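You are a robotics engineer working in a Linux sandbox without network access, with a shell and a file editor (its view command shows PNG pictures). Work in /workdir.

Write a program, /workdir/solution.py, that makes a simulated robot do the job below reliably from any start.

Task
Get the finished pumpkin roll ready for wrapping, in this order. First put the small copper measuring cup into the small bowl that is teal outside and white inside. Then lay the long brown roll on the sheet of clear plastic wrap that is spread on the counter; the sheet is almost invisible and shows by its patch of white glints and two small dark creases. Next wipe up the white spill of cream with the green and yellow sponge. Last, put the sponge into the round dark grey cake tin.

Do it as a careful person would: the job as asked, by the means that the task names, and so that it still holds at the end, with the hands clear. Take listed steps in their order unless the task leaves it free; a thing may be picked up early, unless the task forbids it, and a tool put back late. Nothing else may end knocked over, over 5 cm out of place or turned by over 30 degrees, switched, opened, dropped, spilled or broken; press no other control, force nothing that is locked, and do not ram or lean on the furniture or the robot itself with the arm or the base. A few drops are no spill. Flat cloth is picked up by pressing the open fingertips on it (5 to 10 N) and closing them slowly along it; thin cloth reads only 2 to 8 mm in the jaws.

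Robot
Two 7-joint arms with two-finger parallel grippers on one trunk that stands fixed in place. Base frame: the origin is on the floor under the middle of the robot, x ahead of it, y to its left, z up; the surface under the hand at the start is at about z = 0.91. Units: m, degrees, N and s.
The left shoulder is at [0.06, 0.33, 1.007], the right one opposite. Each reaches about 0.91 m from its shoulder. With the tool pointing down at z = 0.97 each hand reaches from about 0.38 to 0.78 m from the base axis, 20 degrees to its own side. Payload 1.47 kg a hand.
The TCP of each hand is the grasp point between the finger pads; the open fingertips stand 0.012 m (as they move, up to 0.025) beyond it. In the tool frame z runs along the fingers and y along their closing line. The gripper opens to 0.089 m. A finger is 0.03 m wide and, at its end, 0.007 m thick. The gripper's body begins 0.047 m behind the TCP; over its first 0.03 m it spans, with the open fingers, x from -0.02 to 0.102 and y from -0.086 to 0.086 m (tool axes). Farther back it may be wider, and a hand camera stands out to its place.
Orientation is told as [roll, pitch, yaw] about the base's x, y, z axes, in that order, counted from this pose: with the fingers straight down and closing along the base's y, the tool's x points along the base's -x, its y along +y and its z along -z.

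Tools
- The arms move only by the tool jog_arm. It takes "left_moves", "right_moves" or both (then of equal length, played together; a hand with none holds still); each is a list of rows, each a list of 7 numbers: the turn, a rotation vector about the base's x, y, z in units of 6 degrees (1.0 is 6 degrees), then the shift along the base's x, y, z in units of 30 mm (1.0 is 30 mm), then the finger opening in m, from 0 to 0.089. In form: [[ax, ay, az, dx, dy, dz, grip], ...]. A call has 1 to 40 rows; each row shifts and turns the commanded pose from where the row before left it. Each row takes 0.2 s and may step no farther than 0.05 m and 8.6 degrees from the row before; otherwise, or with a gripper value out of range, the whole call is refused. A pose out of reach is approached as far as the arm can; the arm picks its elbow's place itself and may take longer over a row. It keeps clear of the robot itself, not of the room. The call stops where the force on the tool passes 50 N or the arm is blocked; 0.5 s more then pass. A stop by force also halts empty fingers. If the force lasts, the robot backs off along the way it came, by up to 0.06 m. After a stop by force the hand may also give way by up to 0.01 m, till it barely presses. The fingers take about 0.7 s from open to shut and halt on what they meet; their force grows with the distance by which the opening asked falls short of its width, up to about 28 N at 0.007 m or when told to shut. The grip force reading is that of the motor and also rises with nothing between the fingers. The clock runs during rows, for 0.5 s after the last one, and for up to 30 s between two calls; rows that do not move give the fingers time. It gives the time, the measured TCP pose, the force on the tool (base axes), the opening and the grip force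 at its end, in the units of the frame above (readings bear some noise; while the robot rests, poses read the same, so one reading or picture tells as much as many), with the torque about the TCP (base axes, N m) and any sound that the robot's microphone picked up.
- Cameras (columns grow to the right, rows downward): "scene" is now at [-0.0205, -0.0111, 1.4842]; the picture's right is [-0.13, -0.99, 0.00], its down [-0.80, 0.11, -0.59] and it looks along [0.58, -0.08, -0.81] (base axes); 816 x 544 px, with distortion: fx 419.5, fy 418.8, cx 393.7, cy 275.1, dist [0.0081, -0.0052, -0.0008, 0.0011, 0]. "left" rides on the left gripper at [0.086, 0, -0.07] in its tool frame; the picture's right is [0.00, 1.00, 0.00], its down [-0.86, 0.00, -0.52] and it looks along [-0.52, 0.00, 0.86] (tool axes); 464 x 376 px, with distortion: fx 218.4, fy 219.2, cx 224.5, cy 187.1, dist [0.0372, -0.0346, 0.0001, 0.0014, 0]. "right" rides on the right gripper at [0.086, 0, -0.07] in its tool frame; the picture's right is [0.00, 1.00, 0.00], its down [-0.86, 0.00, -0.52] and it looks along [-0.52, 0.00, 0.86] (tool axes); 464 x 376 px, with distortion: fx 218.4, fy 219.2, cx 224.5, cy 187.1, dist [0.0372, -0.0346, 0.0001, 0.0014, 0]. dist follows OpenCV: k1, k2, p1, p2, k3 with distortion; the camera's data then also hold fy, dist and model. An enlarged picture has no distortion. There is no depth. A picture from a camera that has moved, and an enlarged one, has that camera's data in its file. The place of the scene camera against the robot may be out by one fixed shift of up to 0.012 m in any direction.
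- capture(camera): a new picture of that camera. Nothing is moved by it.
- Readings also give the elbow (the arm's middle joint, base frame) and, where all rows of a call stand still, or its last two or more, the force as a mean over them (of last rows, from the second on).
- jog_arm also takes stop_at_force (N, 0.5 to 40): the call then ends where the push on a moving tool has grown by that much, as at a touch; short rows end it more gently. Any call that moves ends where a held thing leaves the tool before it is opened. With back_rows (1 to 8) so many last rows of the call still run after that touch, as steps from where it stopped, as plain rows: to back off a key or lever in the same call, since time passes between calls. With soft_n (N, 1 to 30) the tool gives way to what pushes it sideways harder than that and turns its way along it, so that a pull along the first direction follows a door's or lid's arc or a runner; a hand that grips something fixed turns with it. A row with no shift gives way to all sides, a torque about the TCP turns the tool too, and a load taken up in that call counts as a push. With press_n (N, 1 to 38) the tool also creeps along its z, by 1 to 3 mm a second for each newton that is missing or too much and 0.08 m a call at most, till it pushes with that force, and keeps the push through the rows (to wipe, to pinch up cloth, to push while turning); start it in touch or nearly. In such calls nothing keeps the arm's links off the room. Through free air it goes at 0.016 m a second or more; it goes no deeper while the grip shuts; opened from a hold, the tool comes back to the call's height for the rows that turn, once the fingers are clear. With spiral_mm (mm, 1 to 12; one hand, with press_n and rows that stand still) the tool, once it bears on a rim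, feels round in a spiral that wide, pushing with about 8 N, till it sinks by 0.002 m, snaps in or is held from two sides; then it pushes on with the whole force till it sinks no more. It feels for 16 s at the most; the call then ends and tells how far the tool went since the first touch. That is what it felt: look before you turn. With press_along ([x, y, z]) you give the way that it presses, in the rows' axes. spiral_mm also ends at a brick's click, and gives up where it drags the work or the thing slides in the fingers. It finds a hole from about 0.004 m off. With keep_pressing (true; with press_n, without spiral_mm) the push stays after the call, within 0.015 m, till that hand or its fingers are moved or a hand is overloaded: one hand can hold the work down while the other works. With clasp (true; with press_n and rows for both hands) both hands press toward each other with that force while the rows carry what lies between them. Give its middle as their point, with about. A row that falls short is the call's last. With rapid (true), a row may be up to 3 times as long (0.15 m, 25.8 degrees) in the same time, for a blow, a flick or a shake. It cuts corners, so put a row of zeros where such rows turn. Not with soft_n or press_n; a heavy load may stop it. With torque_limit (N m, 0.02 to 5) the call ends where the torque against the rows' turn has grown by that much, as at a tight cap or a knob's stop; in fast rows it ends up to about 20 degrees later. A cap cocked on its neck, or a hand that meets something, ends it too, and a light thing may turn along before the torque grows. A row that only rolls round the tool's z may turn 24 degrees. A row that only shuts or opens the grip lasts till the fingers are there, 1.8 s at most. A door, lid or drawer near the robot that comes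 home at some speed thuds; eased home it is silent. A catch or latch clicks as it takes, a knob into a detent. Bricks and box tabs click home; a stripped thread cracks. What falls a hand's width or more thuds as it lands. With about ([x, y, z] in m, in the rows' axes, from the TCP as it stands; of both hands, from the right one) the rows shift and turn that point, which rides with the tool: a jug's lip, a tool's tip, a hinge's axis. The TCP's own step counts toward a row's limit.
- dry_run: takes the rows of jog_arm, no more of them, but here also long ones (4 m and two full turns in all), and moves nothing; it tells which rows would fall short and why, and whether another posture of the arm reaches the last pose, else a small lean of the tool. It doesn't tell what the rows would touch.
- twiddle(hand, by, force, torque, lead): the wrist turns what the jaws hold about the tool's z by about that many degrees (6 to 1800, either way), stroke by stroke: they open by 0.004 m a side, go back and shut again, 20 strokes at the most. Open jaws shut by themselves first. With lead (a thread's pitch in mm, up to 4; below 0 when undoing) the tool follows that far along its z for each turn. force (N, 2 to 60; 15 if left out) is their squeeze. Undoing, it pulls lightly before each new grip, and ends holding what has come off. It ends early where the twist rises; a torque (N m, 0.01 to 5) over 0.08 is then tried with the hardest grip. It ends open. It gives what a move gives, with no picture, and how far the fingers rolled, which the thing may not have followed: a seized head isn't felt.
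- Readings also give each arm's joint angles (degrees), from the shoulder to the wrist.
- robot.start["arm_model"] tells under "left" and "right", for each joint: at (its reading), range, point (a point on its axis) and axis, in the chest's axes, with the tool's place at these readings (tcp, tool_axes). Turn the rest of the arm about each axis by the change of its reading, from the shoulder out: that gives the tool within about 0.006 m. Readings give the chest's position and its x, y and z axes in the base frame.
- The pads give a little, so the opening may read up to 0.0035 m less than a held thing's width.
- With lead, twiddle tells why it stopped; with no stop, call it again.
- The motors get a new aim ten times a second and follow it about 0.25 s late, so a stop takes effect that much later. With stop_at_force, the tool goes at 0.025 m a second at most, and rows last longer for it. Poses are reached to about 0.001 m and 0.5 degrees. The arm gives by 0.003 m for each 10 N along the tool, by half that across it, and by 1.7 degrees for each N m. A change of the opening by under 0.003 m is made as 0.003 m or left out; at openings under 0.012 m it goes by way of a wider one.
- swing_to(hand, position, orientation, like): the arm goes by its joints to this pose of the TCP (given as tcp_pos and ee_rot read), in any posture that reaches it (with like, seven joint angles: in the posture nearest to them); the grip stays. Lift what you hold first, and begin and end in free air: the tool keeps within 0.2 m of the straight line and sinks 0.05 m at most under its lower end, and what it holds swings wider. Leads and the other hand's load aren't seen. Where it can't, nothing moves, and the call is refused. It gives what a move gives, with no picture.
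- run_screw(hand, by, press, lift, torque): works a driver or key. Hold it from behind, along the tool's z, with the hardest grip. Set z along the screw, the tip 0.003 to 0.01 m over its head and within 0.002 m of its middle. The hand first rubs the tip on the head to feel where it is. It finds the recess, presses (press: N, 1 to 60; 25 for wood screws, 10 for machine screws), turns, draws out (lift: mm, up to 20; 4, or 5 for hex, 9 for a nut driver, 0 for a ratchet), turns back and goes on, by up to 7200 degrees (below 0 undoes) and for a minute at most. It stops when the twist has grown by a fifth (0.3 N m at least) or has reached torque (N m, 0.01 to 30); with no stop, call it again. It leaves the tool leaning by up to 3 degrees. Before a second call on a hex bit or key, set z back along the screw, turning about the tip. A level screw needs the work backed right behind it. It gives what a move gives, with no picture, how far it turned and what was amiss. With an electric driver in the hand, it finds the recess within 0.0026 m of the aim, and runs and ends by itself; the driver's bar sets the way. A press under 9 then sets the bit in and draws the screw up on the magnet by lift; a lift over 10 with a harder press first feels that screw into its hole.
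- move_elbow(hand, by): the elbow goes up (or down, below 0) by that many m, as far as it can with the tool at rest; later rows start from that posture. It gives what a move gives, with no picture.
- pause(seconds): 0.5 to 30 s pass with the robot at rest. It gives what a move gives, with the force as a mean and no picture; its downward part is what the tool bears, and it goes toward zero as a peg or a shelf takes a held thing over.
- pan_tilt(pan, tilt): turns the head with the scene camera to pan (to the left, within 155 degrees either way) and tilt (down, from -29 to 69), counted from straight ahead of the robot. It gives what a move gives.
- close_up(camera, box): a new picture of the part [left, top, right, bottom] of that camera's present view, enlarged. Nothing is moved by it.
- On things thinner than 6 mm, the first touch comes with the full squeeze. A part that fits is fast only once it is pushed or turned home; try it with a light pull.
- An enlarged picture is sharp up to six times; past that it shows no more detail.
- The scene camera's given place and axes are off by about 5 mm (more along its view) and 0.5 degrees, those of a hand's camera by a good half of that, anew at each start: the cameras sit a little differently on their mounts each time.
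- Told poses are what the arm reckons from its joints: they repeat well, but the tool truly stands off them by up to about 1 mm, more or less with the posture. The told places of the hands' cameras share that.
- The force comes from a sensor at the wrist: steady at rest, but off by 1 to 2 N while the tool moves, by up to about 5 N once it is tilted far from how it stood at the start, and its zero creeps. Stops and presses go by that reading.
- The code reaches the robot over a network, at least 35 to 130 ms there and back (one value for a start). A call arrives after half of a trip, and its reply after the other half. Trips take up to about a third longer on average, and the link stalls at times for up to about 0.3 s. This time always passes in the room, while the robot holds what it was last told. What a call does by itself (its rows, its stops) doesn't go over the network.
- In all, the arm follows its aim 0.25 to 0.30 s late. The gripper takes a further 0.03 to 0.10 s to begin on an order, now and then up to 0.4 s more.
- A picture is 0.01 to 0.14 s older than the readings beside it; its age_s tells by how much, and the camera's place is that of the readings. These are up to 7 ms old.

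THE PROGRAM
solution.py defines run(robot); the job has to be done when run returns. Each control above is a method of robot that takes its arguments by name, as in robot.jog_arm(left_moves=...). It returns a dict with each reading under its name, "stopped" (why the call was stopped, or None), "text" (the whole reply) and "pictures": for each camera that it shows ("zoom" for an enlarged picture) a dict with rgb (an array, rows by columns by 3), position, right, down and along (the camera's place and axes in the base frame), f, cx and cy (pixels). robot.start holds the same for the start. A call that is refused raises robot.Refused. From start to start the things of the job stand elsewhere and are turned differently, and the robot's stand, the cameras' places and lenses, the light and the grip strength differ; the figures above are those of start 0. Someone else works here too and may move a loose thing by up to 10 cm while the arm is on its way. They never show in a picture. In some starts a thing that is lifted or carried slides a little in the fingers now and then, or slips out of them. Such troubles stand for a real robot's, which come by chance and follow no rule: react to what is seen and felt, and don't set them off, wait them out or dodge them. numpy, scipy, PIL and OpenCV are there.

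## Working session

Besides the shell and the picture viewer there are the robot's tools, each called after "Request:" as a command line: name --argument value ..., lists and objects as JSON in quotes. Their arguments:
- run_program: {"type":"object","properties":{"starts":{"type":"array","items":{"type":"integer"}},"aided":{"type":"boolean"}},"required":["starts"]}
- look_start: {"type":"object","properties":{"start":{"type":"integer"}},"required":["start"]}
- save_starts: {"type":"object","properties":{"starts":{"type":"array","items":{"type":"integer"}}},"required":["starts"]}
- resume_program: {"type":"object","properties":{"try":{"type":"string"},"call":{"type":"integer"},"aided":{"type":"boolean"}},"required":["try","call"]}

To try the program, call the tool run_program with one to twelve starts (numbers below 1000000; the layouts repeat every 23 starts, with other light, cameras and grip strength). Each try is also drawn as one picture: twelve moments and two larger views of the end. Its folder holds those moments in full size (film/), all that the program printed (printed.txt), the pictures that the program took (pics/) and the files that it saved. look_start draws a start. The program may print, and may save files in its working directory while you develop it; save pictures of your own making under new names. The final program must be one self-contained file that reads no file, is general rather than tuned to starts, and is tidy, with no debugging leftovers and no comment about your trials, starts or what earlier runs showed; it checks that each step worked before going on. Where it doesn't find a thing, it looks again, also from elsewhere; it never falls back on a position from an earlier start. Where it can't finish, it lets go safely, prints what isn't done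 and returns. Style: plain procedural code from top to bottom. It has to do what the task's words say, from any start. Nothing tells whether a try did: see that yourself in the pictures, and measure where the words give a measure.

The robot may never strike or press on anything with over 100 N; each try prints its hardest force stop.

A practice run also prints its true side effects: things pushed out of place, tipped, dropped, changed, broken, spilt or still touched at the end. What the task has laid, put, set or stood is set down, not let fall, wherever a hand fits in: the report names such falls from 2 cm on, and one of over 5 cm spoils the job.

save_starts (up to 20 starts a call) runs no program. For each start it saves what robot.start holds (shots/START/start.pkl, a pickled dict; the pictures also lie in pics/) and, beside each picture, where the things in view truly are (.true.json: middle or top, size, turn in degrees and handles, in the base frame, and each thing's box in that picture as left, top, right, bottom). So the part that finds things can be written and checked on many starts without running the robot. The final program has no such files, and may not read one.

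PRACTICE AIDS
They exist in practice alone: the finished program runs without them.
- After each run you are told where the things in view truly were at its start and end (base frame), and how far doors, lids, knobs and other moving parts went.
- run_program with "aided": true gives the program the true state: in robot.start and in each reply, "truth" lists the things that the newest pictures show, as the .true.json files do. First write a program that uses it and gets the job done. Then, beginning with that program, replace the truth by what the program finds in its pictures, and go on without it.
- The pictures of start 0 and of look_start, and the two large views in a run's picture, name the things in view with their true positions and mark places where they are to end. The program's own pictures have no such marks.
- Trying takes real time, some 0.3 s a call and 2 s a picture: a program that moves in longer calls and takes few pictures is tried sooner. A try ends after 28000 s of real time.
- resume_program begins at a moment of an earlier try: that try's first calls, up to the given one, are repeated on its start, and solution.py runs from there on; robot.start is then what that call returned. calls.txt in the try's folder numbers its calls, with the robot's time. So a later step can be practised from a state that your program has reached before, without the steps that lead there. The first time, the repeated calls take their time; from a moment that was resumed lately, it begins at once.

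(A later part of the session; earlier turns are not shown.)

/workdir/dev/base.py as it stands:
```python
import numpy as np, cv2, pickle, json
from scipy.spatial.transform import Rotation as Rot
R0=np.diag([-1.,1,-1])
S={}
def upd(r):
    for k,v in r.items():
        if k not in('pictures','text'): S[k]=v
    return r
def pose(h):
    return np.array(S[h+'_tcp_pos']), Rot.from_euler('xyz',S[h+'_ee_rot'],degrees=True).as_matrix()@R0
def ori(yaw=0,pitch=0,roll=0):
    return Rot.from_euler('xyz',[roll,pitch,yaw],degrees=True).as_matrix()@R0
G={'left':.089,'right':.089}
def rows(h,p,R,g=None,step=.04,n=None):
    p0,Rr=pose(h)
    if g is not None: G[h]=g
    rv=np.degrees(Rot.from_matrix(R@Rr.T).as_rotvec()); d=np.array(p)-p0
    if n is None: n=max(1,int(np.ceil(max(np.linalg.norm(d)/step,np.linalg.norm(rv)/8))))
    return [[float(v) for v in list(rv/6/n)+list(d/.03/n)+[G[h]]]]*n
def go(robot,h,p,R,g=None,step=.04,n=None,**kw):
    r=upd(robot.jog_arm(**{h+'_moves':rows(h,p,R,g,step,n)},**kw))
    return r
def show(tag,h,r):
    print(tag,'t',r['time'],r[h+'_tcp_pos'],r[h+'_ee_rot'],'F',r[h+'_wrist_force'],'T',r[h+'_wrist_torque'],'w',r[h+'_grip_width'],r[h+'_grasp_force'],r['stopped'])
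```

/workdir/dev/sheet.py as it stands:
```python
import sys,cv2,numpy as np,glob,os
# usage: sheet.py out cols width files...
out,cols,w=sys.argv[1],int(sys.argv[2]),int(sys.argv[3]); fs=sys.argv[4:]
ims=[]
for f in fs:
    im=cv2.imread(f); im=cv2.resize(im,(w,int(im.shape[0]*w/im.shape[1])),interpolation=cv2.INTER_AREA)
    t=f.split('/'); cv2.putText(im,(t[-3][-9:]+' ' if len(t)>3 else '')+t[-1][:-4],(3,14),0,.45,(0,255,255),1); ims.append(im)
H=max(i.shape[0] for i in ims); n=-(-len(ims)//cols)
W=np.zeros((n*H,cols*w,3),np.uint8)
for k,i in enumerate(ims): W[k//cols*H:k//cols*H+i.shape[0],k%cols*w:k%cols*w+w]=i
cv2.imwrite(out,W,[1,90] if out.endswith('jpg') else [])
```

Request:
run_program --starts '[0,1,2,4]' --aided true

```text
start 0: the program ran to its end; ended at 41 s after 26 calls; force stops 0; side effects: sponge was laid on the spill, not wiped over it; picture: runs/006_start0/film.png
truly, at the start (base frame, m): copper measuring cup middle [0.52, -0.457, 0.925], turned -178.0 degrees; cereal bowl middle [0.68, -0.27, 0.944], turned -90.0 degrees; pumpkin roll middle [0.38, -0.161, 0.946]; plastic wrap sheet middle [0.425, -0.396, 0.91], its own corners [[0.245, -0.245, 0.91], [0.312, -0.495, 0.91], [0.605, -0.545, 0.91], [0.536, -0.327, 0.91]], 96% lying open; sponge middle [0.264, 0.113, 0.926]; cake tin middle [0.444, 0.269, 0.947], turned 86.0 degrees; tap lever middle [0.545, -0.093, 0.967], turned to 0.0 degrees (shut 0.0, open 55.0)
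truly, at the end (base frame, m): copper measuring cup middle [0.52, -0.457, 0.925], turned -178.0 degrees; cereal bowl middle [0.68, -0.27, 0.944], turned -90.0 degrees; pumpkin roll middle [0.38, -0.159, 0.946]; plastic wrap sheet middle [0.425, -0.396, 0.91], its own corners [[0.245, -0.245, 0.91], [0.312, -0.495, 0.91], [0.605, -0.545, 0.91], [0.536, -0.327, 0.91]], 96% lying open; sponge middle [0.264, 0.113, 0.926]; cake tin middle [0.444, 0.269, 0.947], turned 86.0 degrees; tap lever middle [0.545, -0.093, 0.967], turned to 0.0 degrees (shut 0.0, open 55.0)
truly, parts that move: tap lever turns from 0 (shut) to 55 (open) degrees: 0 at the start, 0 to 0 on the way, 0 at the end
down t 9.6 [0.3804, -0.161, 0.9441] [0.1, -0.4, 5.0] F [0.0, 0.0, 0.4] T [0.0, -0.01, 0.01] w 0.0887 0.0 None
g 0.068 t 11.5 [0.3798, -0.1607, 0.9461] [0.2, 0.1, 4.9] F [0.6, -0.4, 2.6] T [0.01, -0.01, 0.0] w 0.0695 5.4 None
up t 13.1 [0.3798, -0.1613, 0.9737] [0.1, 0.2, 4.5] F [-0.3, -0.1, -7.3] T [0.03, -0.05, 0.0] w 0.0684 2.6 None
    [([0.38, -0.162, 0.956], [0.944, 0.965, 0.951, 0.951], 1.009)]
up t 14.7 [0.3803, -0.1614, 1.0025] [0.0, -0.2, 4.7] F [-0.1, 0.0, -0.2] T [0.0, -0.03, 0.0] w 0.0676 0.0 stopped in row 6 (right hand): the held thing left the tool; the commanded pose is now the measured one
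    [([0.38, -0.159, 0.946], [0.946, 0.932, 0.951, 0.954], 0.992)]
up t 16.6 [0.3802, -0.1602, 1.0348] [-0.1, -0.1, 4.8] F [-0.1, -0.2, -0.4] T [0.03, -0.02, 0.0] w 0.0676 0.1 None
    [([0.38, -0.159, 0.946], [0.946, 0.932, 0.951, 0.954], 0.992)]
    t 21.2 [0.3803, -0.1604, 1.0347] [-0.1, -0.1, 4.7] F [-0.1, 0.0, -0.1] T [0.0, -0.01, -0.01] w 0.0676 0.0 None
    [([0.38, -0.159, 0.946], [0.946, 0.932, 0.951, 0.954], 0.992)]
    t 25.9 [0.3803, -0.1604, 1.0347] [-0.1, -0.1, 4.7] F [0.1, -0.2, 0.0] T [0.04, 0.01, -0.01] w 0.0676 0.0 None
    [([0.38, -0.159, 0.946], [0.946, 0.932, 0.951, 0.954], 0.992)]
over t 29.9 [0.4241, -0.3963, 1.0348] [0.3, 0.4, -5.0] F [-0.2, 0.0, -0.2] T [0.0, -0.03, 0.0] w 0.0676 0.1 None
    [([0.38, -0.159, 0.946], [0.946, 0.932, 0.951, 0.954], 0.992)]
dn t 32.4 [0.4256, -0.3959, 0.9852] [0.1, -0.1, -5.0] F [-0.1, -0.1, -0.4] T [0.01, -0.01, 0.0] w 0.0676 0.1 None
dn t 33.6 [0.4246, -0.3958, 0.9704] [-0.4, -0.1, -5.0] F [0.1, -0.2, 0.0] T [0.03, 0.01, 0.0] w 0.0676 0.0 None
dn t 34.6 [0.4254, -0.3959, 0.9602] [0.2, -0.1, -5.0] F [0.0, -0.4, -0.3] T [0.05, -0.01, 0.0] w 0.0676 0.2 None
dn t 35.6 [0.4248, -0.3961, 0.9499] [0.1, -0.1, -5.0] F [-0.1, 0.0, 0.1] T [-0.01, -0.01, 0.0] w 0.0676 0.1 None
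open t 37.3 [0.4248, -0.396, 0.95] [0.1, -0.1, -5.0] F [0.0, 0.1, -0.1] T [-0.02, 0.01, 0.0] w 0.0883 0.0 None
up t 40.5 [0.3949, -0.3962, 1.1995] [-0.1, 0.3, -5.0] F [0.0, -0.1, -0.5] T [0.01, -0.01, -0.01] w 0.0883 0.0 None

start 1: the program ran to its end; ended at 42 s after 26 calls; force stops 0; side effects: sponge was laid on the spill, not wiped over it; picture: runs/006_start1/film.png
truly, at the start (base frame, m): copper measuring cup middle [0.433, -0.484, 0.925], turned -7.0 degrees; cereal bowl middle [0.68, -0.27, 0.944], turned -90.0 degrees; pumpkin roll middle [0.38, -0.161, 0.946]; plastic wrap sheet middle [0.425, -0.396, 0.91], its own corners [[0.245, -0.245, 0.91], [0.312, -0.495, 0.91], [0.605, -0.545, 0.91], [0.536, -0.327, 0.91]], 96% lying open; sponge middle [0.28, 0.093, 0.926]; cake tin middle [0.309, 0.329, 0.947], turned -20.0 degrees; tap lever middle [0.545, -0.093, 0.967], turned to 0.0 degrees (shut 0.0, open 55.0)
truly, at the end (base frame, m): copper measuring cup middle [0.433, -0.484, 0.925], turned -7.0 degrees; cereal bowl middle [0.68, -0.27, 0.944], turned -90.0 degrees; pumpkin roll middle [0.367, -0.184, 0.946]; plastic wrap sheet middle [0.425, -0.396, 0.91], its own corners [[0.245, -0.245, 0.91], [0.312, -0.495, 0.91], [0.605, -0.545, 0.91], [0.536, -0.327, 0.91]], 96% lying open; sponge middle [0.28, 0.093, 0.926]; cake tin middle [0.309, 0.329, 0.947], turned -20.0 degrees; tap lever middle [0.545, -0.093, 0.967], turned to 0.0 degrees (shut 0.0, open 55.0)
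truly, parts that move: tap lever turns from 0 (shut) to 55 (open) degrees: 0 at the start, 0 to 0 on the way, 0 at the end
down t 9.6 [0.3793, -0.1615, 0.9423] [0.1, -0.1, 4.8] F [0.1, 0.0, 1.2] T [0.0, 0.03, 0.02] w 0.0887 0.0 None
g 0.064 t 11.4 [0.3805, -0.1608, 0.9449] [0.1, 0.2, 4.9] F [-0.8, 0.1, 2.8] T [-0.02, 0.02, 0.01] w 0.0655 7.1 None
up t 13.0 [0.3798, -0.1614, 0.972] [0.1, 0.2, 4.6] F [0.3, -0.2, -7.1] T [0.04, 0.03, -0.02] w 0.064 3.2 None
    [([0.381, -0.162, 0.956], [0.944, 0.965, 0.951, 0.952], 1.01)]
up t 14.8 [0.3794, -0.1601, 1.0038] [0.0, 0.1, 4.9] F [0.1, 0.1, -7.8] T [-0.02, 0.01, -0.01] w 0.064 2.3 None
    [([0.38, -0.161, 0.981], [0.956, 0.977, 0.978, 0.978], 1.038)]
up t 16.5 [0.38, -0.1611, 1.0332] [0.0, -0.3, 4.9] F [-0.1, 0.0, -7.9] T [0.01, -0.03, 0.0] w 0.064 2.2 None
    [([0.38, -0.162, 1.008], [0.98, 1.002, 1.008, 1.007], 1.066)]
    t 21.1 [0.38, -0.1612, 1.033] [0.0, -0.3, 4.9] F [-0.3, -0.2, -8.0] T [0.03, -0.04, -0.01] w 0.064 2.3 None
    [([0.38, -0.163, 1.007], [0.977, 0.998, 1.007, 1.006], 1.066)]
    t 25.7 [0.38, -0.1612, 1.033] [0.0, -0.3, 4.9] F [-0.3, -0.1, -7.9] T [0.02, -0.04, -0.01] w 0.0635 2.4 None
    [([0.38, -0.163, 1.007], [0.976, 0.997, 1.008, 1.007], 1.066)]
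over t 27.2 [0.3899, -0.2139, 1.0325] [-0.3, -0.2, 2.6] F [0.2, -0.2, 0.2] T [0.02, 0.03, 0.0] w 0.0628 0.0 stopped in row 4 (right hand): the held thing left the tool; the commanded pose is now the measured one
    [([0.367, -0.184, 0.946], [0.947, 0.933, 0.952, 0.954], 0.992)]
dn t 34.2 [0.4255, -0.3962, 0.9849] [0.2, 0.2, -5.0] F [0.0, 0.1, 0.1] T [-0.03, -0.02, -0.01] w 0.0633 0.0 None
dn t 35.4 [0.4242, -0.3957, 0.968] [-0.3, 0.2, -5.1] F [-0.1, 0.1, 0.4] T [-0.01, -0.01, 0.0] w 0.0628 0.1 None
dn t 36.4 [0.425, -0.3964, 0.9587] [0.2, -0.4, -5.1] F [-0.2, 0.1, -0.2] T [-0.02, -0.02, -0.01] w 0.0628 0.0 None
dn t 37.4 [0.4254, -0.3954, 0.9476] [0.1, 0.1, -5.1] F [-0.2, 0.1, 0.0] T [-0.01, -0.02, 0.0] w 0.0628 0.1 None
open t 39.2 [0.4254, -0.3955, 0.9477] [-0.4, 0.0, -4.5] F [-0.1, 0.1, 0.2] T [-0.01, -0.02, 0.01] w 0.0887 0.1 None
up t 42.4 [0.3949, -0.3957, 1.2007] [-0.1, -0.2, -5.0] F [-0.4, 0.0, -0.3] T [0.0, -0.06, 0.01] w 0.0887 0.1 None

start 2: the program ran to its end; ended at 41 s after 26 calls; force stops 0; side effects: sponge was laid on the spill, not wiped over it; picture: runs/006_start2/film.png
truly, at the start (base frame, m): copper measuring cup middle [0.391, -0.413, 0.925], turned 128.0 degrees; cereal bowl middle [0.64, -0.157, 0.944], turned -179.0 degrees; pumpkin roll middle [0.38, -0.161, 0.946]; plastic wrap sheet middle [0.425, -0.396, 0.91], its own corners [[0.245, -0.245, 0.91], [0.312, -0.495, 0.91], [0.605, -0.545, 0.91], [0.536, -0.327, 0.91]], 96% lying open; sponge middle [0.298, 0.253, 0.926]; cake tin middle [0.485, 0.186, 0.947], turned 98.0 degrees; tap lever middle [0.545, -0.093, 0.967], turned to 0.0 degrees (shut 0.0, open 55.0)
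truly, at the end (base frame, m): copper measuring cup middle [0.392, -0.345, 0.925], turned -32.0 degrees; cereal bowl middle [0.64, -0.157, 0.944], turned -179.0 degrees; pumpkin roll middle [0.378, -0.162, 0.946]; plastic wrap sheet middle [0.425, -0.396, 0.91], its own corners [[0.245, -0.245, 0.91], [0.312, -0.495, 0.91], [0.605, -0.545, 0.91], [0.536, -0.327, 0.91]], 96% lying open; sponge middle [0.298, 0.253, 0.926]; cake tin middle [0.485, 0.186, 0.947], turned 98.0 degrees; tap lever middle [0.545, -0.093, 0.967], turned to 0.0 degrees (shut 0.0, open 55.0)
truly, parts that move: tap lever turns from 0 (shut) to 55 (open) degrees: 0 at the start, 0 to 0 on the way, 0 at the end
down t 10.1 [0.3807, -0.1615, 0.9435] [0.2, 11.9, 4.9] F [0.3, -0.1, 1.5] T [0.01, 0.0, -0.02] w 0.0887 0.1 stopped in row 20 (right hand): the force on the tool changed by as much as was asked; the commanded pose now lies on the row's line, as far along as the tool got
g 0.066 t 12.0 [0.3806, -0.1601, 0.9459] [0.1, 12.0, 4.8] F [0.8, -0.4, 3.5] T [0.04, -0.01, -0.01] w 0.0679 6.5 None
up t 13.6 [0.3787, -0.1616, 0.972] [-0.5, 12.3, 4.6] F [0.3, 0.0, -6.9] T [0.04, 0.0, 0.0] w 0.0667 2.9 None
    [([0.378, -0.163, 0.955], [0.944, 0.965, 0.95, 0.952], 1.008)]
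up t 15.2 [0.3801, -0.1609, 1.0034] [0.2, 11.8, 4.8] F [-0.2, -0.1, -0.3] T [0.01, -0.01, -0.01] w 0.0655 0.1 stopped in row 6 (right hand): the held thing left the tool; the commanded pose is now the measured one
    [([0.378, -0.161, 0.946], [0.946, 0.932, 0.951, 0.954], 0.992)]
up t 17.1 [0.3802, -0.161, 1.0346] [0.2, 11.9, 4.8] F [0.4, -0.1, -0.1] T [0.02, 0.07, -0.01] w 0.0655 0.1 None
    [([0.378, -0.162, 0.946], [0.946, 0.932, 0.951, 0.954], 0.992)]
    t 21.7 [0.3802, -0.1611, 1.0345] [0.2, 11.9, 4.8] F [0.3, -0.2, -0.2] T [0.04, 0.05, -0.01] w 0.0655 0.0 None
    [([0.378, -0.162, 0.946], [0.946, 0.932, 0.951, 0.954], 0.992)]
    t 26.4 [0.3802, -0.1611, 1.0345] [0.2, 11.9, 4.8] F [0.4, -0.1, -0.1] T [0.03, 0.07, -0.01] w 0.0655 0.0 None
    [([0.378, -0.162, 0.946], [0.946, 0.932, 0.951, 0.954], 0.992)]
over t 30.4 [0.4254, -0.3965, 1.0342] [-0.3, 12.3, -4.9] F [-0.1, -0.3, 0.2] T [0.04, -0.03, -0.01] w 0.0655 0.1 None
    [([0.378, -0.162, 0.946], [0.946, 0.932, 0.951, 0.954], 0.992)]
dn t 32.9 [0.425, -0.3957, 0.9849] [0.0, 11.8, -5.3] F [0.1, -0.3, 0.0] T [0.04, 0.01, -0.01] w 0.0655 0.1 None
dn t 34.1 [0.425, -0.3953, 0.9697] [0.0, 11.9, -4.8] F [0.2, -0.1, -0.1] T [0.01, 0.04, 0.0] w 0.0655 0.0 None
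dn t 35.1 [0.425, -0.3964, 0.9603] [0.0, 11.9, -4.8] F [0.4, -0.2, 1.2] T [-0.01, 0.03, -0.01] w 0.0655 0.0 None
dn t 36.1 [0.4253, -0.3958, 0.9487] [-0.1, 12.4, -5.2] F [0.3, -0.1, 0.1] T [0.01, 0.03, 0.0] w 0.0655 0.0 None
open t 37.5 [0.4252, -0.3959, 0.9487] [0.4, 11.8, -5.1] F [0.1, -0.4, 0.0] T [0.06, 0.02, -0.02] w 0.0884 0.1 None
up t 40.7 [0.3954, -0.396, 1.2001] [0.0, 11.9, -5.2] F [0.4, -0.3, -0.2] T [0.06, 0.05, -0.01] w 0.0884 0.1 None

start 4: the program ran to its end; ended at 43 s after 26 calls; force stops 0; side effects: sponge was laid on the spill, not wiped over it; picture: runs/006_start4/film.png
truly, at the start (base frame, m): copper measuring cup middle [0.511, -0.33, 0.925], turned 21.0 degrees; cereal bowl middle [0.7, -0.421, 0.944], turned 76.0 degrees; pumpkin roll middle [0.38, -0.161, 0.946]; plastic wrap sheet middle [0.425, -0.396, 0.91], its own corners [[0.245, -0.245, 0.91], [0.312, -0.495, 0.91], [0.605, -0.545, 0.91], [0.536, -0.327, 0.91]], 96% lying open; sponge middle [0.259, 0.232, 0.926]; cake tin middle [0.449, 0.375, 0.947], turned 12.0 degrees; tap lever middle [0.545, -0.093, 0.967], turned to 0.0 degrees (shut 0.0, open 55.0)
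truly, at the end (base frame, m): copper measuring cup middle [0.511, -0.33, 0.925], turned 21.0 degrees; cereal bowl middle [0.7, -0.421, 0.944], turned 76.0 degrees; pumpkin roll middle [0.424, -0.398, 0.945]; plastic wrap sheet middle [0.425, -0.396, 0.91], its own corners [[0.245, -0.245, 0.91], [0.312, -0.495, 0.91], [0.605, -0.545, 0.91], [0.536, -0.327, 0.91]], 96% lying open; sponge middle [0.259, 0.232, 0.926]; cake tin middle [0.449, 0.375, 0.947], turned 12.0 degrees; tap lever middle [0.545, -0.093, 0.967], turned to 0.0 degrees (shut 0.0, open 55.0)
truly, parts that move: tap lever turns from 0 (shut) to 55 (open) degrees: 0 at the start, 0 to 0 on the way, 0 at the end
down t 9.4 [0.3806, -0.1606, 0.9425] [-0.1, 0.0, 4.6] F [0.2, -0.4, 1.5] T [0.04, 0.04, 0.0] w 0.0889 0.0 None
g 0.06 t 11.3 [0.3804, -0.1604, 0.9453] [0.0, -0.3, 4.6] F [0.9, 0.0, 3.5] T [0.02, 0.06, 0.01] w 0.0623 8.6 None
up t 12.9 [0.3788, -0.1616, 0.9713] [-0.1, -0.1, 5.2] F [-0.2, 0.0, -7.1] T [0.01, -0.03, 0.0] w 0.0612 4.4 None
    [([0.379, -0.163, 0.955], [0.944, 0.965, 0.951, 0.951], 1.01)]
up t 14.9 [0.3809, -0.161, 1.0039] [-0.1, 0.4, 4.7] F [0.2, 0.2, -8.1] T [-0.04, 0.03, 0.0] w 0.0608 3.4 None
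    [([0.381, -0.163, 0.982], [0.964, 0.986, 0.974, 0.975], 1.039)]
up t 16.7 [0.3798, -0.1607, 1.0338] [0.3, -0.1, 4.6] F [-0.1, 0.0, -7.8] T [-0.01, -0.01, 0.0] w 0.0608 3.3 None
    [([0.379, -0.162, 1.011], [0.992, 1.015, 1.002, 1.001], 1.068)]
    t 21.4 [0.3797, -0.1607, 1.0334] [0.3, 0.0, 4.6] F [0.0, 0.2, -7.9] T [-0.03, 0.0, 0.0] w 0.0608 3.5 None
    [([0.379, -0.163, 1.01], [0.991, 1.014, 1.001, 1.0], 1.068)]
    t 26.2 [0.3797, -0.1607, 1.0334] [0.3, 0.0, 4.6] F [-0.1, 0.2, -7.9] T [-0.02, -0.01, 0.0] w 0.0608 3.3 None
    [([0.379, -0.163, 1.01], [0.991, 1.013, 1.001, 1.0], 1.068)]
over t 30.6 [0.4245, -0.396, 1.0335] [-0.3, -0.2, -4.7] F [0.1, 0.3, -7.4] T [0.01, 0.02, 0.0] w 0.0608 2.9 None
    [([0.424, -0.399, 1.009], [1.012, 1.0, 1.0, 0.99], 1.067)]
dn t 33.2 [0.4248, -0.3964, 0.983] [0.1, -0.1, -5.2] F [0.1, -0.1, -7.4] T [0.03, 0.01, 0.0] w 0.0608 2.8 None
dn t 34.5 [0.4261, -0.3963, 0.9699] [0.1, -0.1, -5.2] F [-0.6, 0.2, -4.1] T [-0.02, -0.03, 0.0] w 0.0612 4.1 None
dn t 35.5 [0.4248, -0.3949, 0.9597] [0.1, 0.4, -4.7] F [0.1, -0.3, -1.6] T [0.01, 0.01, -0.02] w 0.0612 4.4 None
dn t 36.6 [0.4256, -0.3967, 0.9512] [0.2, -0.3, -4.7] F [-0.6, 0.6, 4.8] T [0.02, 0.06, -0.02] w 0.0619 6.0 None
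open t 38.9 [0.4244, -0.3965, 0.9463] [-0.3, -0.2, -5.3] F [0.4, 0.3, 0.0] T [-0.03, 0.06, 0.0] w 0.0889 0.1 None
up t 42.4 [0.3949, -0.3965, 1.1996] [0.1, 0.1, -5.2] F [0.3, 0.2, 0.0] T [-0.03, 0.04, 0.0] w 0.0889 0.0 None
```

```bash
cd /workdir; python3 dev/sheet.py dev/v.jpg 3 520 $(ls runs/006_start4/pics/*zoom.png) $(ls runs/006_start4/pics/*right.png | tail -1)  $(ls runs/006_start1/pics/*zoom.png) $(ls runs/006_start1/pics/*right.png | tail -1)
```

```text
(no output)
```

View /workdir/dev/v.jpg

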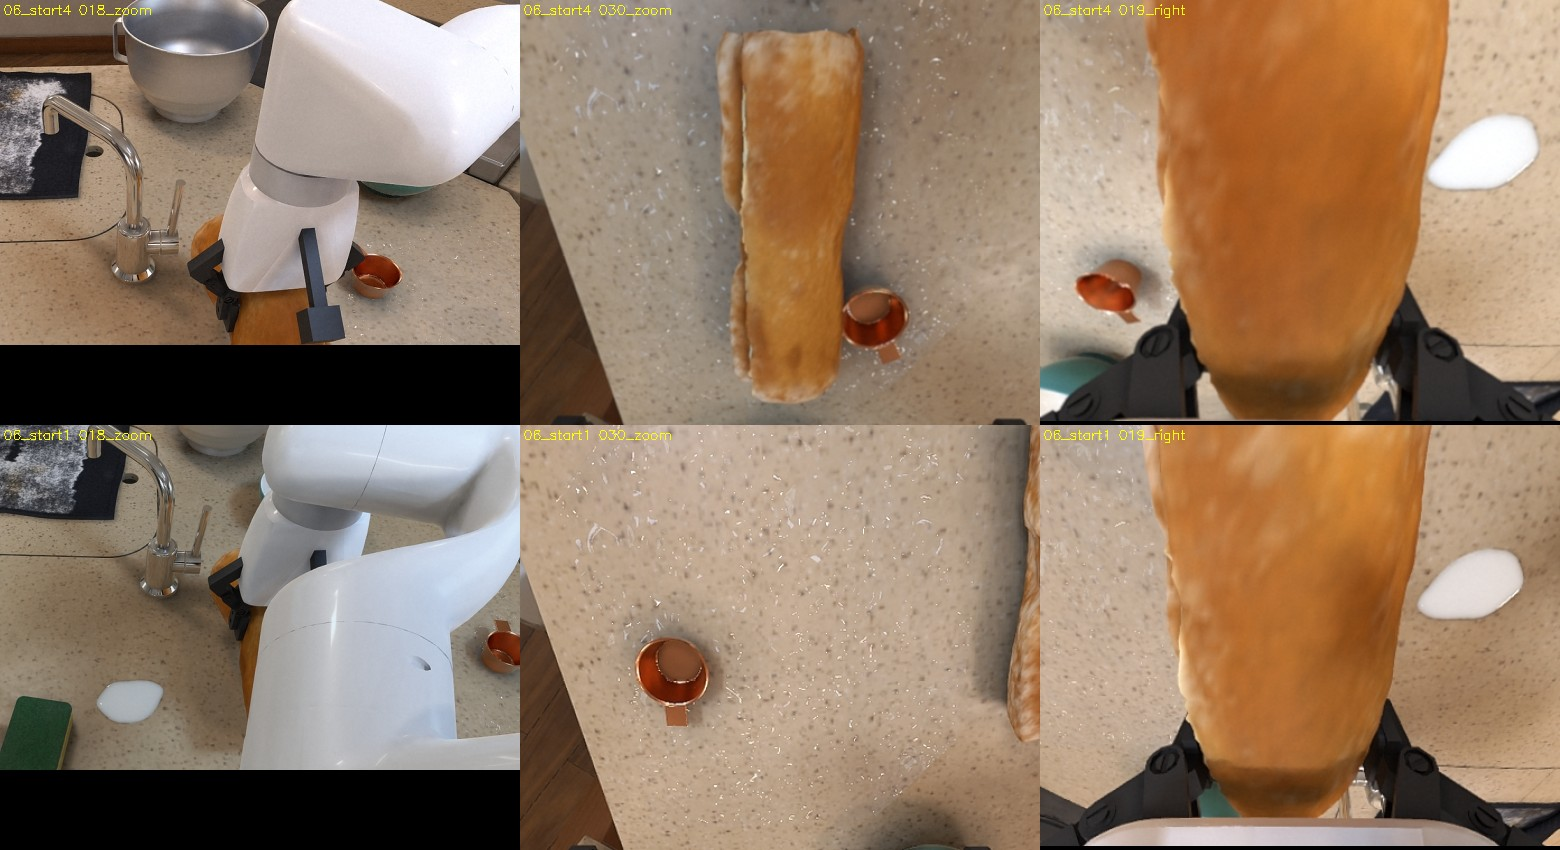

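```bash
cd /workdir; cat >> dev/base.py <<'E'
import builtins
def print(*a):
    with open('log.txt','a') as f: builtins.print(*a,file=f)
E
cat dev/base.py > solution.py; cat >> solution.py <<'E'
def tr(robot,n):
    t=[t for t in robot.capture(camera='scene')['truth'] if n in t['name']]
    print('   ',[(x['centre'],[c[2] for c in x.get('corners')],x.get('top_z')) for x in t])
def show(tag,h,r):
    print(tag,r[h+'_tcp_pos'][2],'F',r[h+'_wrist_force'][2],'w',r[h+'_grip_width'],r[h+'_grasp_force'],r['stopped'] and r['stopped'][:60])
def run(robot):
    upd(robot.start)
    h='right'
    k=int(round(robot.start['head pan, tilt'][0]*10))
    g,g2={-77:(.055,.055),22:(.05,.05),-17:(.064,.052),-123:(.035,.035)}[k]
    r=go(robot,'left',[.3,.4,1.25],ori(20))
    r=go(robot,h,[.38,-.2,1.15],ori(0),g=.089)
    c=np.array([.38,-.161,0]); R=ori(4.8)
    r=go(robot,h,c+[0,0,1.01],R)
    r=go(robot,h,c+[0,0,.944],R,step=.004,stop_at_force=2); 
    z0=pose(h)[0][2]+.001
    r=go(robot,h,c+[0,0,z0],R,g=g,n=5); show('g %g'%g,h,r); 
    r=go(robot,h,c+[0,0,z0+.02],R,step=.006); show('up',h,r)
    r=go(robot,h,c+[0,0,z0+.02],R,g=g2,n=3); show('g %g'%g2,h,r); 
    for dz in (.06,):
        r=go(robot,h,c+[0,0,z0+dz],R,step=.006); show('up',h,r); tr(robot,'roll')
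    for i in range(1):
        r=upd(robot.pause(seconds=4)); show('   ',h,r); tr(robot,'roll')
    c=np.array([.425,-.396,0]); R=ori(-5)
    r=go(robot,h,c+[0,0,z0+.06],R,step=.015); show('over',h,r); tr(robot,'roll')
    for dz in (.025,.015,.01):
        r=go(robot,h,c+[0,0,z0+dz],R,step=.006); show('dn',h,r)
    r=go(robot,h,pose(h)[0],R,g=.089,n=4); show('open',h,r)
    r=go(robot,h,c+[-.03,0,1.2],R,step=.02); robot.close_up(camera=h,box=[100,30,350,230])
E
```

```text
(no output)
```

Request:
run_program --starts '[0,1,4,9]' --aided true

```text
start 0: the program ran to its end; ended at 33 s after 19 calls; force stops 0; side effects: sponge was laid on the spill, not wiped over it; picture: runs/007_start0/film.png
truly, at the start (base frame, m): copper measuring cup middle [0.52, -0.457, 0.925], turned -178.0 degrees; cereal bowl middle [0.68, -0.27, 0.944], turned -90.0 degrees; pumpkin roll middle [0.38, -0.161, 0.946]; plastic wrap sheet middle [0.425, -0.396, 0.91], its own corners [[0.245, -0.245, 0.91], [0.312, -0.495, 0.91], [0.605, -0.545, 0.91], [0.536, -0.327, 0.91]], 96% lying open; sponge middle [0.264, 0.113, 0.926]; cake tin middle [0.444, 0.269, 0.947], turned 86.0 degrees; tap lever middle [0.545, -0.093, 0.967], turned to 0.0 degrees (shut 0.0, open 55.0)
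truly, at the end (base frame, m): copper measuring cup middle [0.52, -0.458, 0.925], turned -178.0 degrees; cereal bowl middle [0.68, -0.27, 0.944], turned -90.0 degrees; pumpkin roll middle [0.427, -0.39, 0.946]; plastic wrap sheet middle [0.425, -0.396, 0.91], its own corners [[0.245, -0.245, 0.91], [0.312, -0.495, 0.91], [0.605, -0.545, 0.91], [0.536, -0.327, 0.91]], 96% lying open; sponge middle [0.264, 0.113, 0.926]; cake tin middle [0.444, 0.269, 0.947], turned 86.0 degrees; tap lever middle [0.545, -0.093, 0.967], turned to 0.0 degrees (shut 0.0, open 55.0)
truly, parts that move: tap lever turns from 0 (shut) to 55 (open) degrees: 0 at the start, 0 to 0 on the way, 0 at the end

start 1: the program ran to its end; ended at 33 s after 19 calls; force stops 0; side effects: sponge was laid on the spill, not wiped over it; picture: runs/007_start1/film.png
truly, at the start (base frame, m): copper measuring cup middle [0.433, -0.484, 0.925], turned -7.0 degrees; cereal bowl middle [0.68, -0.27, 0.944], turned -90.0 degrees; pumpkin roll middle [0.38, -0.161, 0.946]; plastic wrap sheet middle [0.425, -0.396, 0.91], its own corners [[0.245, -0.245, 0.91], [0.312, -0.495, 0.91], [0.605, -0.545, 0.91], [0.536, -0.327, 0.91]], 96% lying open; sponge middle [0.28, 0.093, 0.926]; cake tin middle [0.309, 0.329, 0.947], turned -20.0 degrees; tap lever middle [0.545, -0.093, 0.967], turned to 0.0 degrees (shut 0.0, open 55.0)
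truly, at the end (base frame, m): copper measuring cup middle [0.433, -0.484, 0.925], turned -7.0 degrees; cereal bowl middle [0.68, -0.27, 0.944], turned -90.0 degrees; pumpkin roll middle [0.425, -0.396, 0.945]; plastic wrap sheet middle [0.425, -0.396, 0.91], its own corners [[0.245, -0.245, 0.91], [0.312, -0.495, 0.91], [0.605, -0.545, 0.91], [0.536, -0.327, 0.91]], 96% lying open; sponge middle [0.28, 0.093, 0.926]; cake tin middle [0.309, 0.329, 0.947], turned -20.0 degrees; tap lever middle [0.545, -0.093, 0.967], turned to 0.0 degrees (shut 0.0, open 55.0)
truly, parts that move: tap lever turns from 0 (shut) to 55 (open) degrees: 0 at the start, 0 to 0 on the way, 0 at the end

start 4: the program ran to its end; ended at 35 s after 19 calls; force stops 0; side effects: sponge was laid on the spill, not wiped over it; picture: runs/007_start4/film.png
truly, at the start (base frame, m): copper measuring cup middle [0.511, -0.33, 0.925], turned 21.0 degrees; cereal bowl middle [0.7, -0.421, 0.944], turned 76.0 degrees; pumpkin roll middle [0.38, -0.161, 0.946]; plastic wrap sheet middle [0.425, -0.396, 0.91], its own corners [[0.245, -0.245, 0.91], [0.312, -0.495, 0.91], [0.605, -0.545, 0.91], [0.536, -0.327, 0.91]], 96% lying open; sponge middle [0.259, 0.232, 0.926]; cake tin middle [0.449, 0.375, 0.947], turned 12.0 degrees; tap lever middle [0.545, -0.093, 0.967], turned to 0.0 degrees (shut 0.0, open 55.0)
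truly, at the end (base frame, m): copper measuring cup middle [0.511, -0.33, 0.925], turned 21.0 degrees; cereal bowl middle [0.7, -0.421, 0.944], turned 76.0 degrees; pumpkin roll middle [0.425, -0.398, 0.946]; plastic wrap sheet middle [0.425, -0.396, 0.91], its own corners [[0.245, -0.245, 0.91], [0.312, -0.495, 0.91], [0.605, -0.545, 0.91], [0.536, -0.327, 0.91]], 96% lying open; sponge middle [0.259, 0.232, 0.926]; cake tin middle [0.449, 0.375, 0.947], turned 12.0 degrees; tap lever middle [0.545, -0.093, 0.967], turned to 0.0 degrees (shut 0.0, open 55.0)
truly, parts that move: tap lever turns from 0 (shut) to 55 (open) degrees: 0 at the start, 0 to 0 on the way, 0 at the end

start 9: the program ran to its end; ended at 33 s after 19 calls; force stops 0; side effects: sponge was laid on the spill, not wiped over it; picture: runs/007_start9/film.png
truly, at the start (base frame, m): copper measuring cup middle [0.549, -0.528, 0.925], turned 158.0 degrees; cereal bowl middle [0.689, -0.156, 0.944], turned 178.0 degrees; pumpkin roll middle [0.38, -0.161, 0.946]; plastic wrap sheet middle [0.425, -0.396, 0.91], its own corners [[0.245, -0.245, 0.91], [0.312, -0.495, 0.91], [0.605, -0.545, 0.91], [0.536, -0.327, 0.91]], 96% lying open; sponge middle [0.294, 0.193, 0.926]; cake tin middle [0.499, 0.216, 0.947], turned -78.0 degrees; tap lever middle [0.545, -0.093, 0.967], turned to 0.0 degrees (shut 0.0, open 55.0)
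truly, at the end (base frame, m): copper measuring cup middle [0.549, -0.528, 0.925], turned 158.0 degrees; cereal bowl middle [0.689, -0.156, 0.944], turned 178.0 degrees; pumpkin roll middle [0.425, -0.396, 0.945]; plastic wrap sheet middle [0.425, -0.396, 0.91], its own corners [[0.245, -0.245, 0.91], [0.312, -0.495, 0.91], [0.605, -0.545, 0.91], [0.536, -0.327, 0.91]], 96% lying open; sponge middle [0.294, 0.193, 0.926]; cake tin middle [0.499, 0.216, 0.947], turned -78.0 degrees; tap lever middle [0.545, -0.093, 0.967], turned to 0.0 degrees (shut 0.0, open 55.0)
truly, parts that move: tap lever turns from 0 (shut) to 55 (open) degrees: 0 at the start, 0 to 0 on the way, 0 at the end
```

```bash
cd /workdir; for d in runs/007*; do echo $d; cat $d/log.txt; done; python3 dev/sheet.py dev/v.jpg 4 400 runs/007*/pics/*zoom.png
```

```text
runs/007_start0
g 0.055 0.9471 F 3.8 w 0.0568 9.4 None
up 0.9614 F -6.1 w 0.0568 5.2 None
g 0.055 0.9668 F -5.7 w 0.0564 5.1 None
up 1.0053 F -7.8 w 0.0564 4.8 None
    [([0.38, -0.162, 0.983], [0.963, 0.985, 0.977, 0.977], 1.04)]
    1.0051 F -7.9 w 0.0564 4.1 None
    [([0.38, -0.162, 0.982], [0.96, 0.982, 0.976, 0.975], 1.039)]
over 1.0054 F -7.3 w 0.0564 4.3 None
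    [([0.425, -0.396, 0.983], [0.986, 0.975, 0.974, 0.963], 1.04)]
dn 0.9711 F -4.3 w 0.0564 4.7 None
dn 0.96 F -2.4 w 0.0564 4.5 None
dn 0.9561 F -1.2 w 0.0564 4.9 None
open 0.9545 F -0.3 w 0.0883 0.0 None
runs/007_start1
g 0.05 0.9479 F 4.5 w 0.0525 12.0 None
up 0.9607 F -6.3 w 0.052 7.5 None
g 0.05 0.9676 F -7.0 w 0.0515 6.3 None
up 1.0047 F -7.9 w 0.0512 6.3 None
    [([0.381, -0.162, 0.983], [0.965, 0.986, 0.977, 0.977], 1.04)]
    1.0055 F -8.0 w 0.0512 5.8 None
    [([0.381, -0.162, 0.983], [0.963, 0.984, 0.976, 0.976], 1.04)]
over 1.0056 F -7.0 w 0.0512 6.0 None
    [([0.425, -0.399, 0.982], [0.983, 0.975, 0.975, 0.962], 1.04)]
dn 0.971 F -4.4 w 0.0515 5.8 None
dn 0.9611 F -1.8 w 0.0515 6.4 None
dn 0.956 F 0.3 w 0.0515 6.6 None
open 0.9533 F 0.0 w 0.0885 0.1 None
runs/007_start4
g 0.064 0.9465 F 2.9 w 0.0659 6.4 None
up 0.961 F -6.1 w 0.0652 3.2 None
g 0.052 0.9674 F -6.4 w 0.0544 7.6 None
up 1.0059 F -7.9 w 0.0536 5.4 None
    [([0.381, -0.163, 0.981], [0.963, 0.985, 0.975, 0.973], 1.038)]
    1.0056 F -7.9 w 0.0536 5.6 None
    [([0.381, -0.163, 0.98], [0.96, 0.982, 0.972, 0.971], 1.037)]
over 1.005 F -7.8 w 0.0536 5.2 None
    [([0.425, -0.398, 0.979], [0.983, 0.971, 0.97, 0.959], 1.036)]
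dn 0.9722 F -4.1 w 0.0536 5.7 None
dn 0.9604 F -0.1 w 0.054 7.1 None
dn 0.9567 F 3.4 w 0.0544 6.7 None
open 0.9535 F 0.3 w 0.0889 0.0 None
runs/007_start9
g 0.035 0.9484 F 5.7 w 0.0393 17.8 None
up 0.9597 F -6.0 w 0.038 12.2 None
g 0.035 0.9667 F -6.9 w 0.038 11.9 None
up 1.0059 F -7.9 w 0.0375 10.9 None
    [([0.38, -0.162, 0.987], [0.971, 0.992, 0.981, 0.98], 1.045)]
    1.0055 F -7.8 w 0.0375 10.4 None
    [([0.38, -0.162, 0.986], [0.97, 0.99, 0.979, 0.979], 1.044)]
over 1.0051 F -7.6 w 0.0375 10.8 None
    [([0.425, -0.397, 0.985], [0.991, 0.977, 0.976, 0.97], 1.044)]
dn 0.9709 F -5.4 w 0.0375 10.8 None
dn 0.9607 F -2.8 w 0.0375 11.0 None
dn 0.9558 F -0.5 w 0.038 11.4 None
open 0.9535 F 0.2 w 0.0887 0.0 None
```

View /workdir/dev/v.jpg

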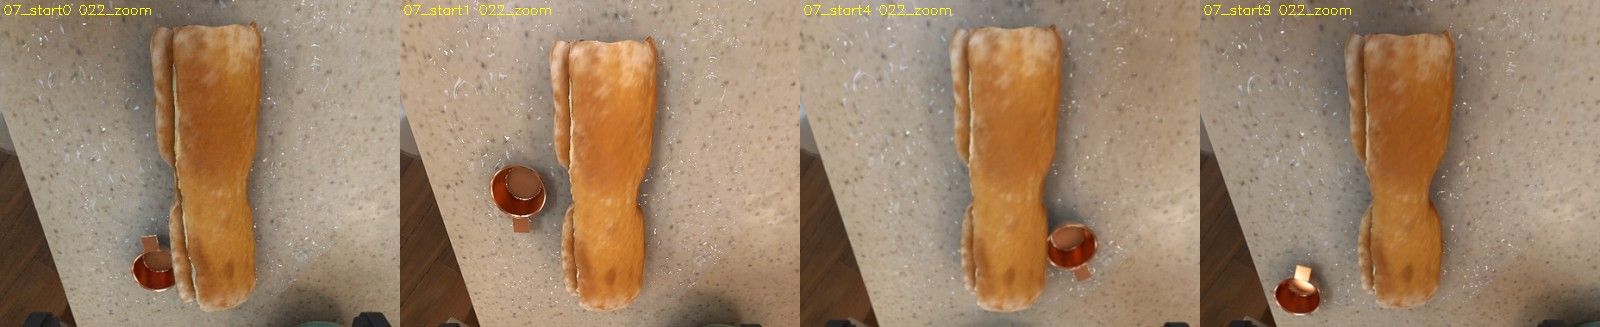

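```bash
cd /workdir; cat > dev/collect.py <<'E'
import numpy as np, cv2, pickle, json
from scipy.spatial.transform import Rotation as Rot
DOWN=np.diag([-1.,1,-1]); SIDE={'left':1,'right':-1}; TOP=.91
SH={'left':np.array([.06,.33]),'right':np.array([.06,-.33])}
aim={}; now={}; LOG=[]; PICS=[]
def log(*a): open('log.txt','a').write(' '.join(str(x) for x in a)+'\n')
def axes(yaw,lean): return Rot.from_euler('yz',[lean,yaw],degrees=True).as_matrix()@DOWN
def meas(h): return np.array(now[h+'_tcp_pos']), Rot.from_euler('xyz',now[h+'_ee_rot'],degrees=True).as_matrix()@DOWN
def move(robot,h,p,yaw,lean,tag=''):
    a=aim[h]; p=np.array(p,float)
    n=int(np.ceil(max(np.linalg.norm(p-a['p'])/.04,np.hypot(yaw-a['yaw'],lean-a['lean'])/8,1)))
    rows=[]; R=a['R']
    for k in range(1,n+1):
        Rn=axes(a['yaw']+(yaw-a['yaw'])*k/n,a['lean']+(lean-a['lean'])*k/n)
        rows.append([*map(float,Rot.from_matrix(Rn@R.T).as_rotvec(degrees=True)/6),*map(float,(p-a['p'])/n/.03),.089]); R=Rn
    d=robot.dry_run(**{h+'_moves':rows[:40]})
    if 'every' not in d['text']: log('DRY',tag,np.round(p,3),round(yaw),round(lean),d['text']); return False
    for i in range(0,n,40):
        r=robot.jog_arm(**{h+'_moves':rows[i:i+40]}); now.update(r)
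    a.update(p=p,yaw=yaw,lean=lean,R=R)
    m,Rm=meas(h)
    log(tag,h,np.round(p,3),round(yaw),round(lean),'err',np.round((m-p)*1e3,1),round(np.degrees(Rot.from_matrix(Rm@R.T).magnitude()),1),r[h+'_joint angles'],r[h+'_elbow'],r['stopped'],r['time'])
    if np.linalg.norm(m-p)>.003: a['p']=m; a['R']=Rm
    return True
def snap(robot,cam,tag,box=None):
    r=robot.capture(camera=cam) if box is None else robot.close_up(camera=cam,box=box)
    p=dict(r['pictures'][cam if box is None else 'zoom']); p['rgb']=cv2.imencode('.png',p['rgb'])[1]
    p.update(tag=tag,cam=cam,truth=r['truth']); PICS.append(p)
    for t in r['truth']:
        o=TR.get(t['name'])
        if o and np.linalg.norm(np.subtract(o['centre'],t['centre']))>.01: log('MOVED',t['name'],o['centre'],t['centre'],tag)
        TR[t['name']]=t
TR={}
def look(robot,h,xy,height,tag,dy=0):
    d=np.array(xy[:2])-SH[h]; az=np.degrees(np.arctan2(d[1],d[0])); r=np.linalg.norm(d)
    yaw=az+SIDE[h]*180+dy; lean=float(np.clip((r-.33)*120,0,31))
    R=axes(yaw,lean); ray=R@np.array([-np.sin(np.radians(15)),0,np.cos(np.radians(15))])
    cam=np.array([xy[0],xy[1],TOP])-ray*height/abs(ray[2])
    return move(robot,h,cam-R@np.array([.086,0,-.07]),yaw,lean,tag)
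def run(robot):
    now.update(robot.start)
    for t in robot.start['truth']: TR[t['name']]=t
    for h in SIDE:
        p,R=meas(h); aim[h]=dict(p=p,R=R,yaw=0,lean=0)
        move(robot,h,[.33,.36*SIDE[h],1.33],10*SIDE[h],0,'survey')
    for c in ('scene','left','right'): snap(robot,c,'survey')
    snap(robot,'right','surveyz',[0,0,232,230]); snap(robot,'right','surveyz',[232,0,464,230]); snap(robot,'right','surveyz',[116,0,348,230])
    get=lambda n:[t for k,t in TR.items() if n in k][0]['centre']
    h='right'
    look(robot,h,get('wrap'),.42,'wrap'); snap(robot,h,'wrap'); snap(robot,h,'wrapz',[100,20,350,230])
    look(robot,h,get('cup'),.36,'cup'); snap(robot,h,'cup')
    look(robot,h,get('cup'),.22,'cup'); snap(robot,h,'cup')
    look(robot,h,get('cup'),.38,'cup')
    look(robot,h,get('cereal'),.38,'bowl'); snap(robot,h,'bowl')
    look(robot,h,get('roll'),.38,'roll'); snap(robot,h,'roll')
    sp=np.array(get('roll'))+[-.035,.14,0]
    if sp[1]>-.2:
        move(robot,h,[.33,-.36,1.33],-180,0,'park'); h='left'
    look(robot,h,sp,.36,'spill'); snap(robot,h,'spill'); snap(robot,h,'spillz',[150,60,300,182])
    look(robot,h,get('sponge'),.36,'sponge'); snap(robot,h,'sponge')
    look(robot,h,get('tin'),.40,'tin'); snap(robot,h,'tin')
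    pickle.dump(PICS,open('pics.pkl','wb'))
E
cp dev/collect.py solution.py
```

```text
(no output)
```

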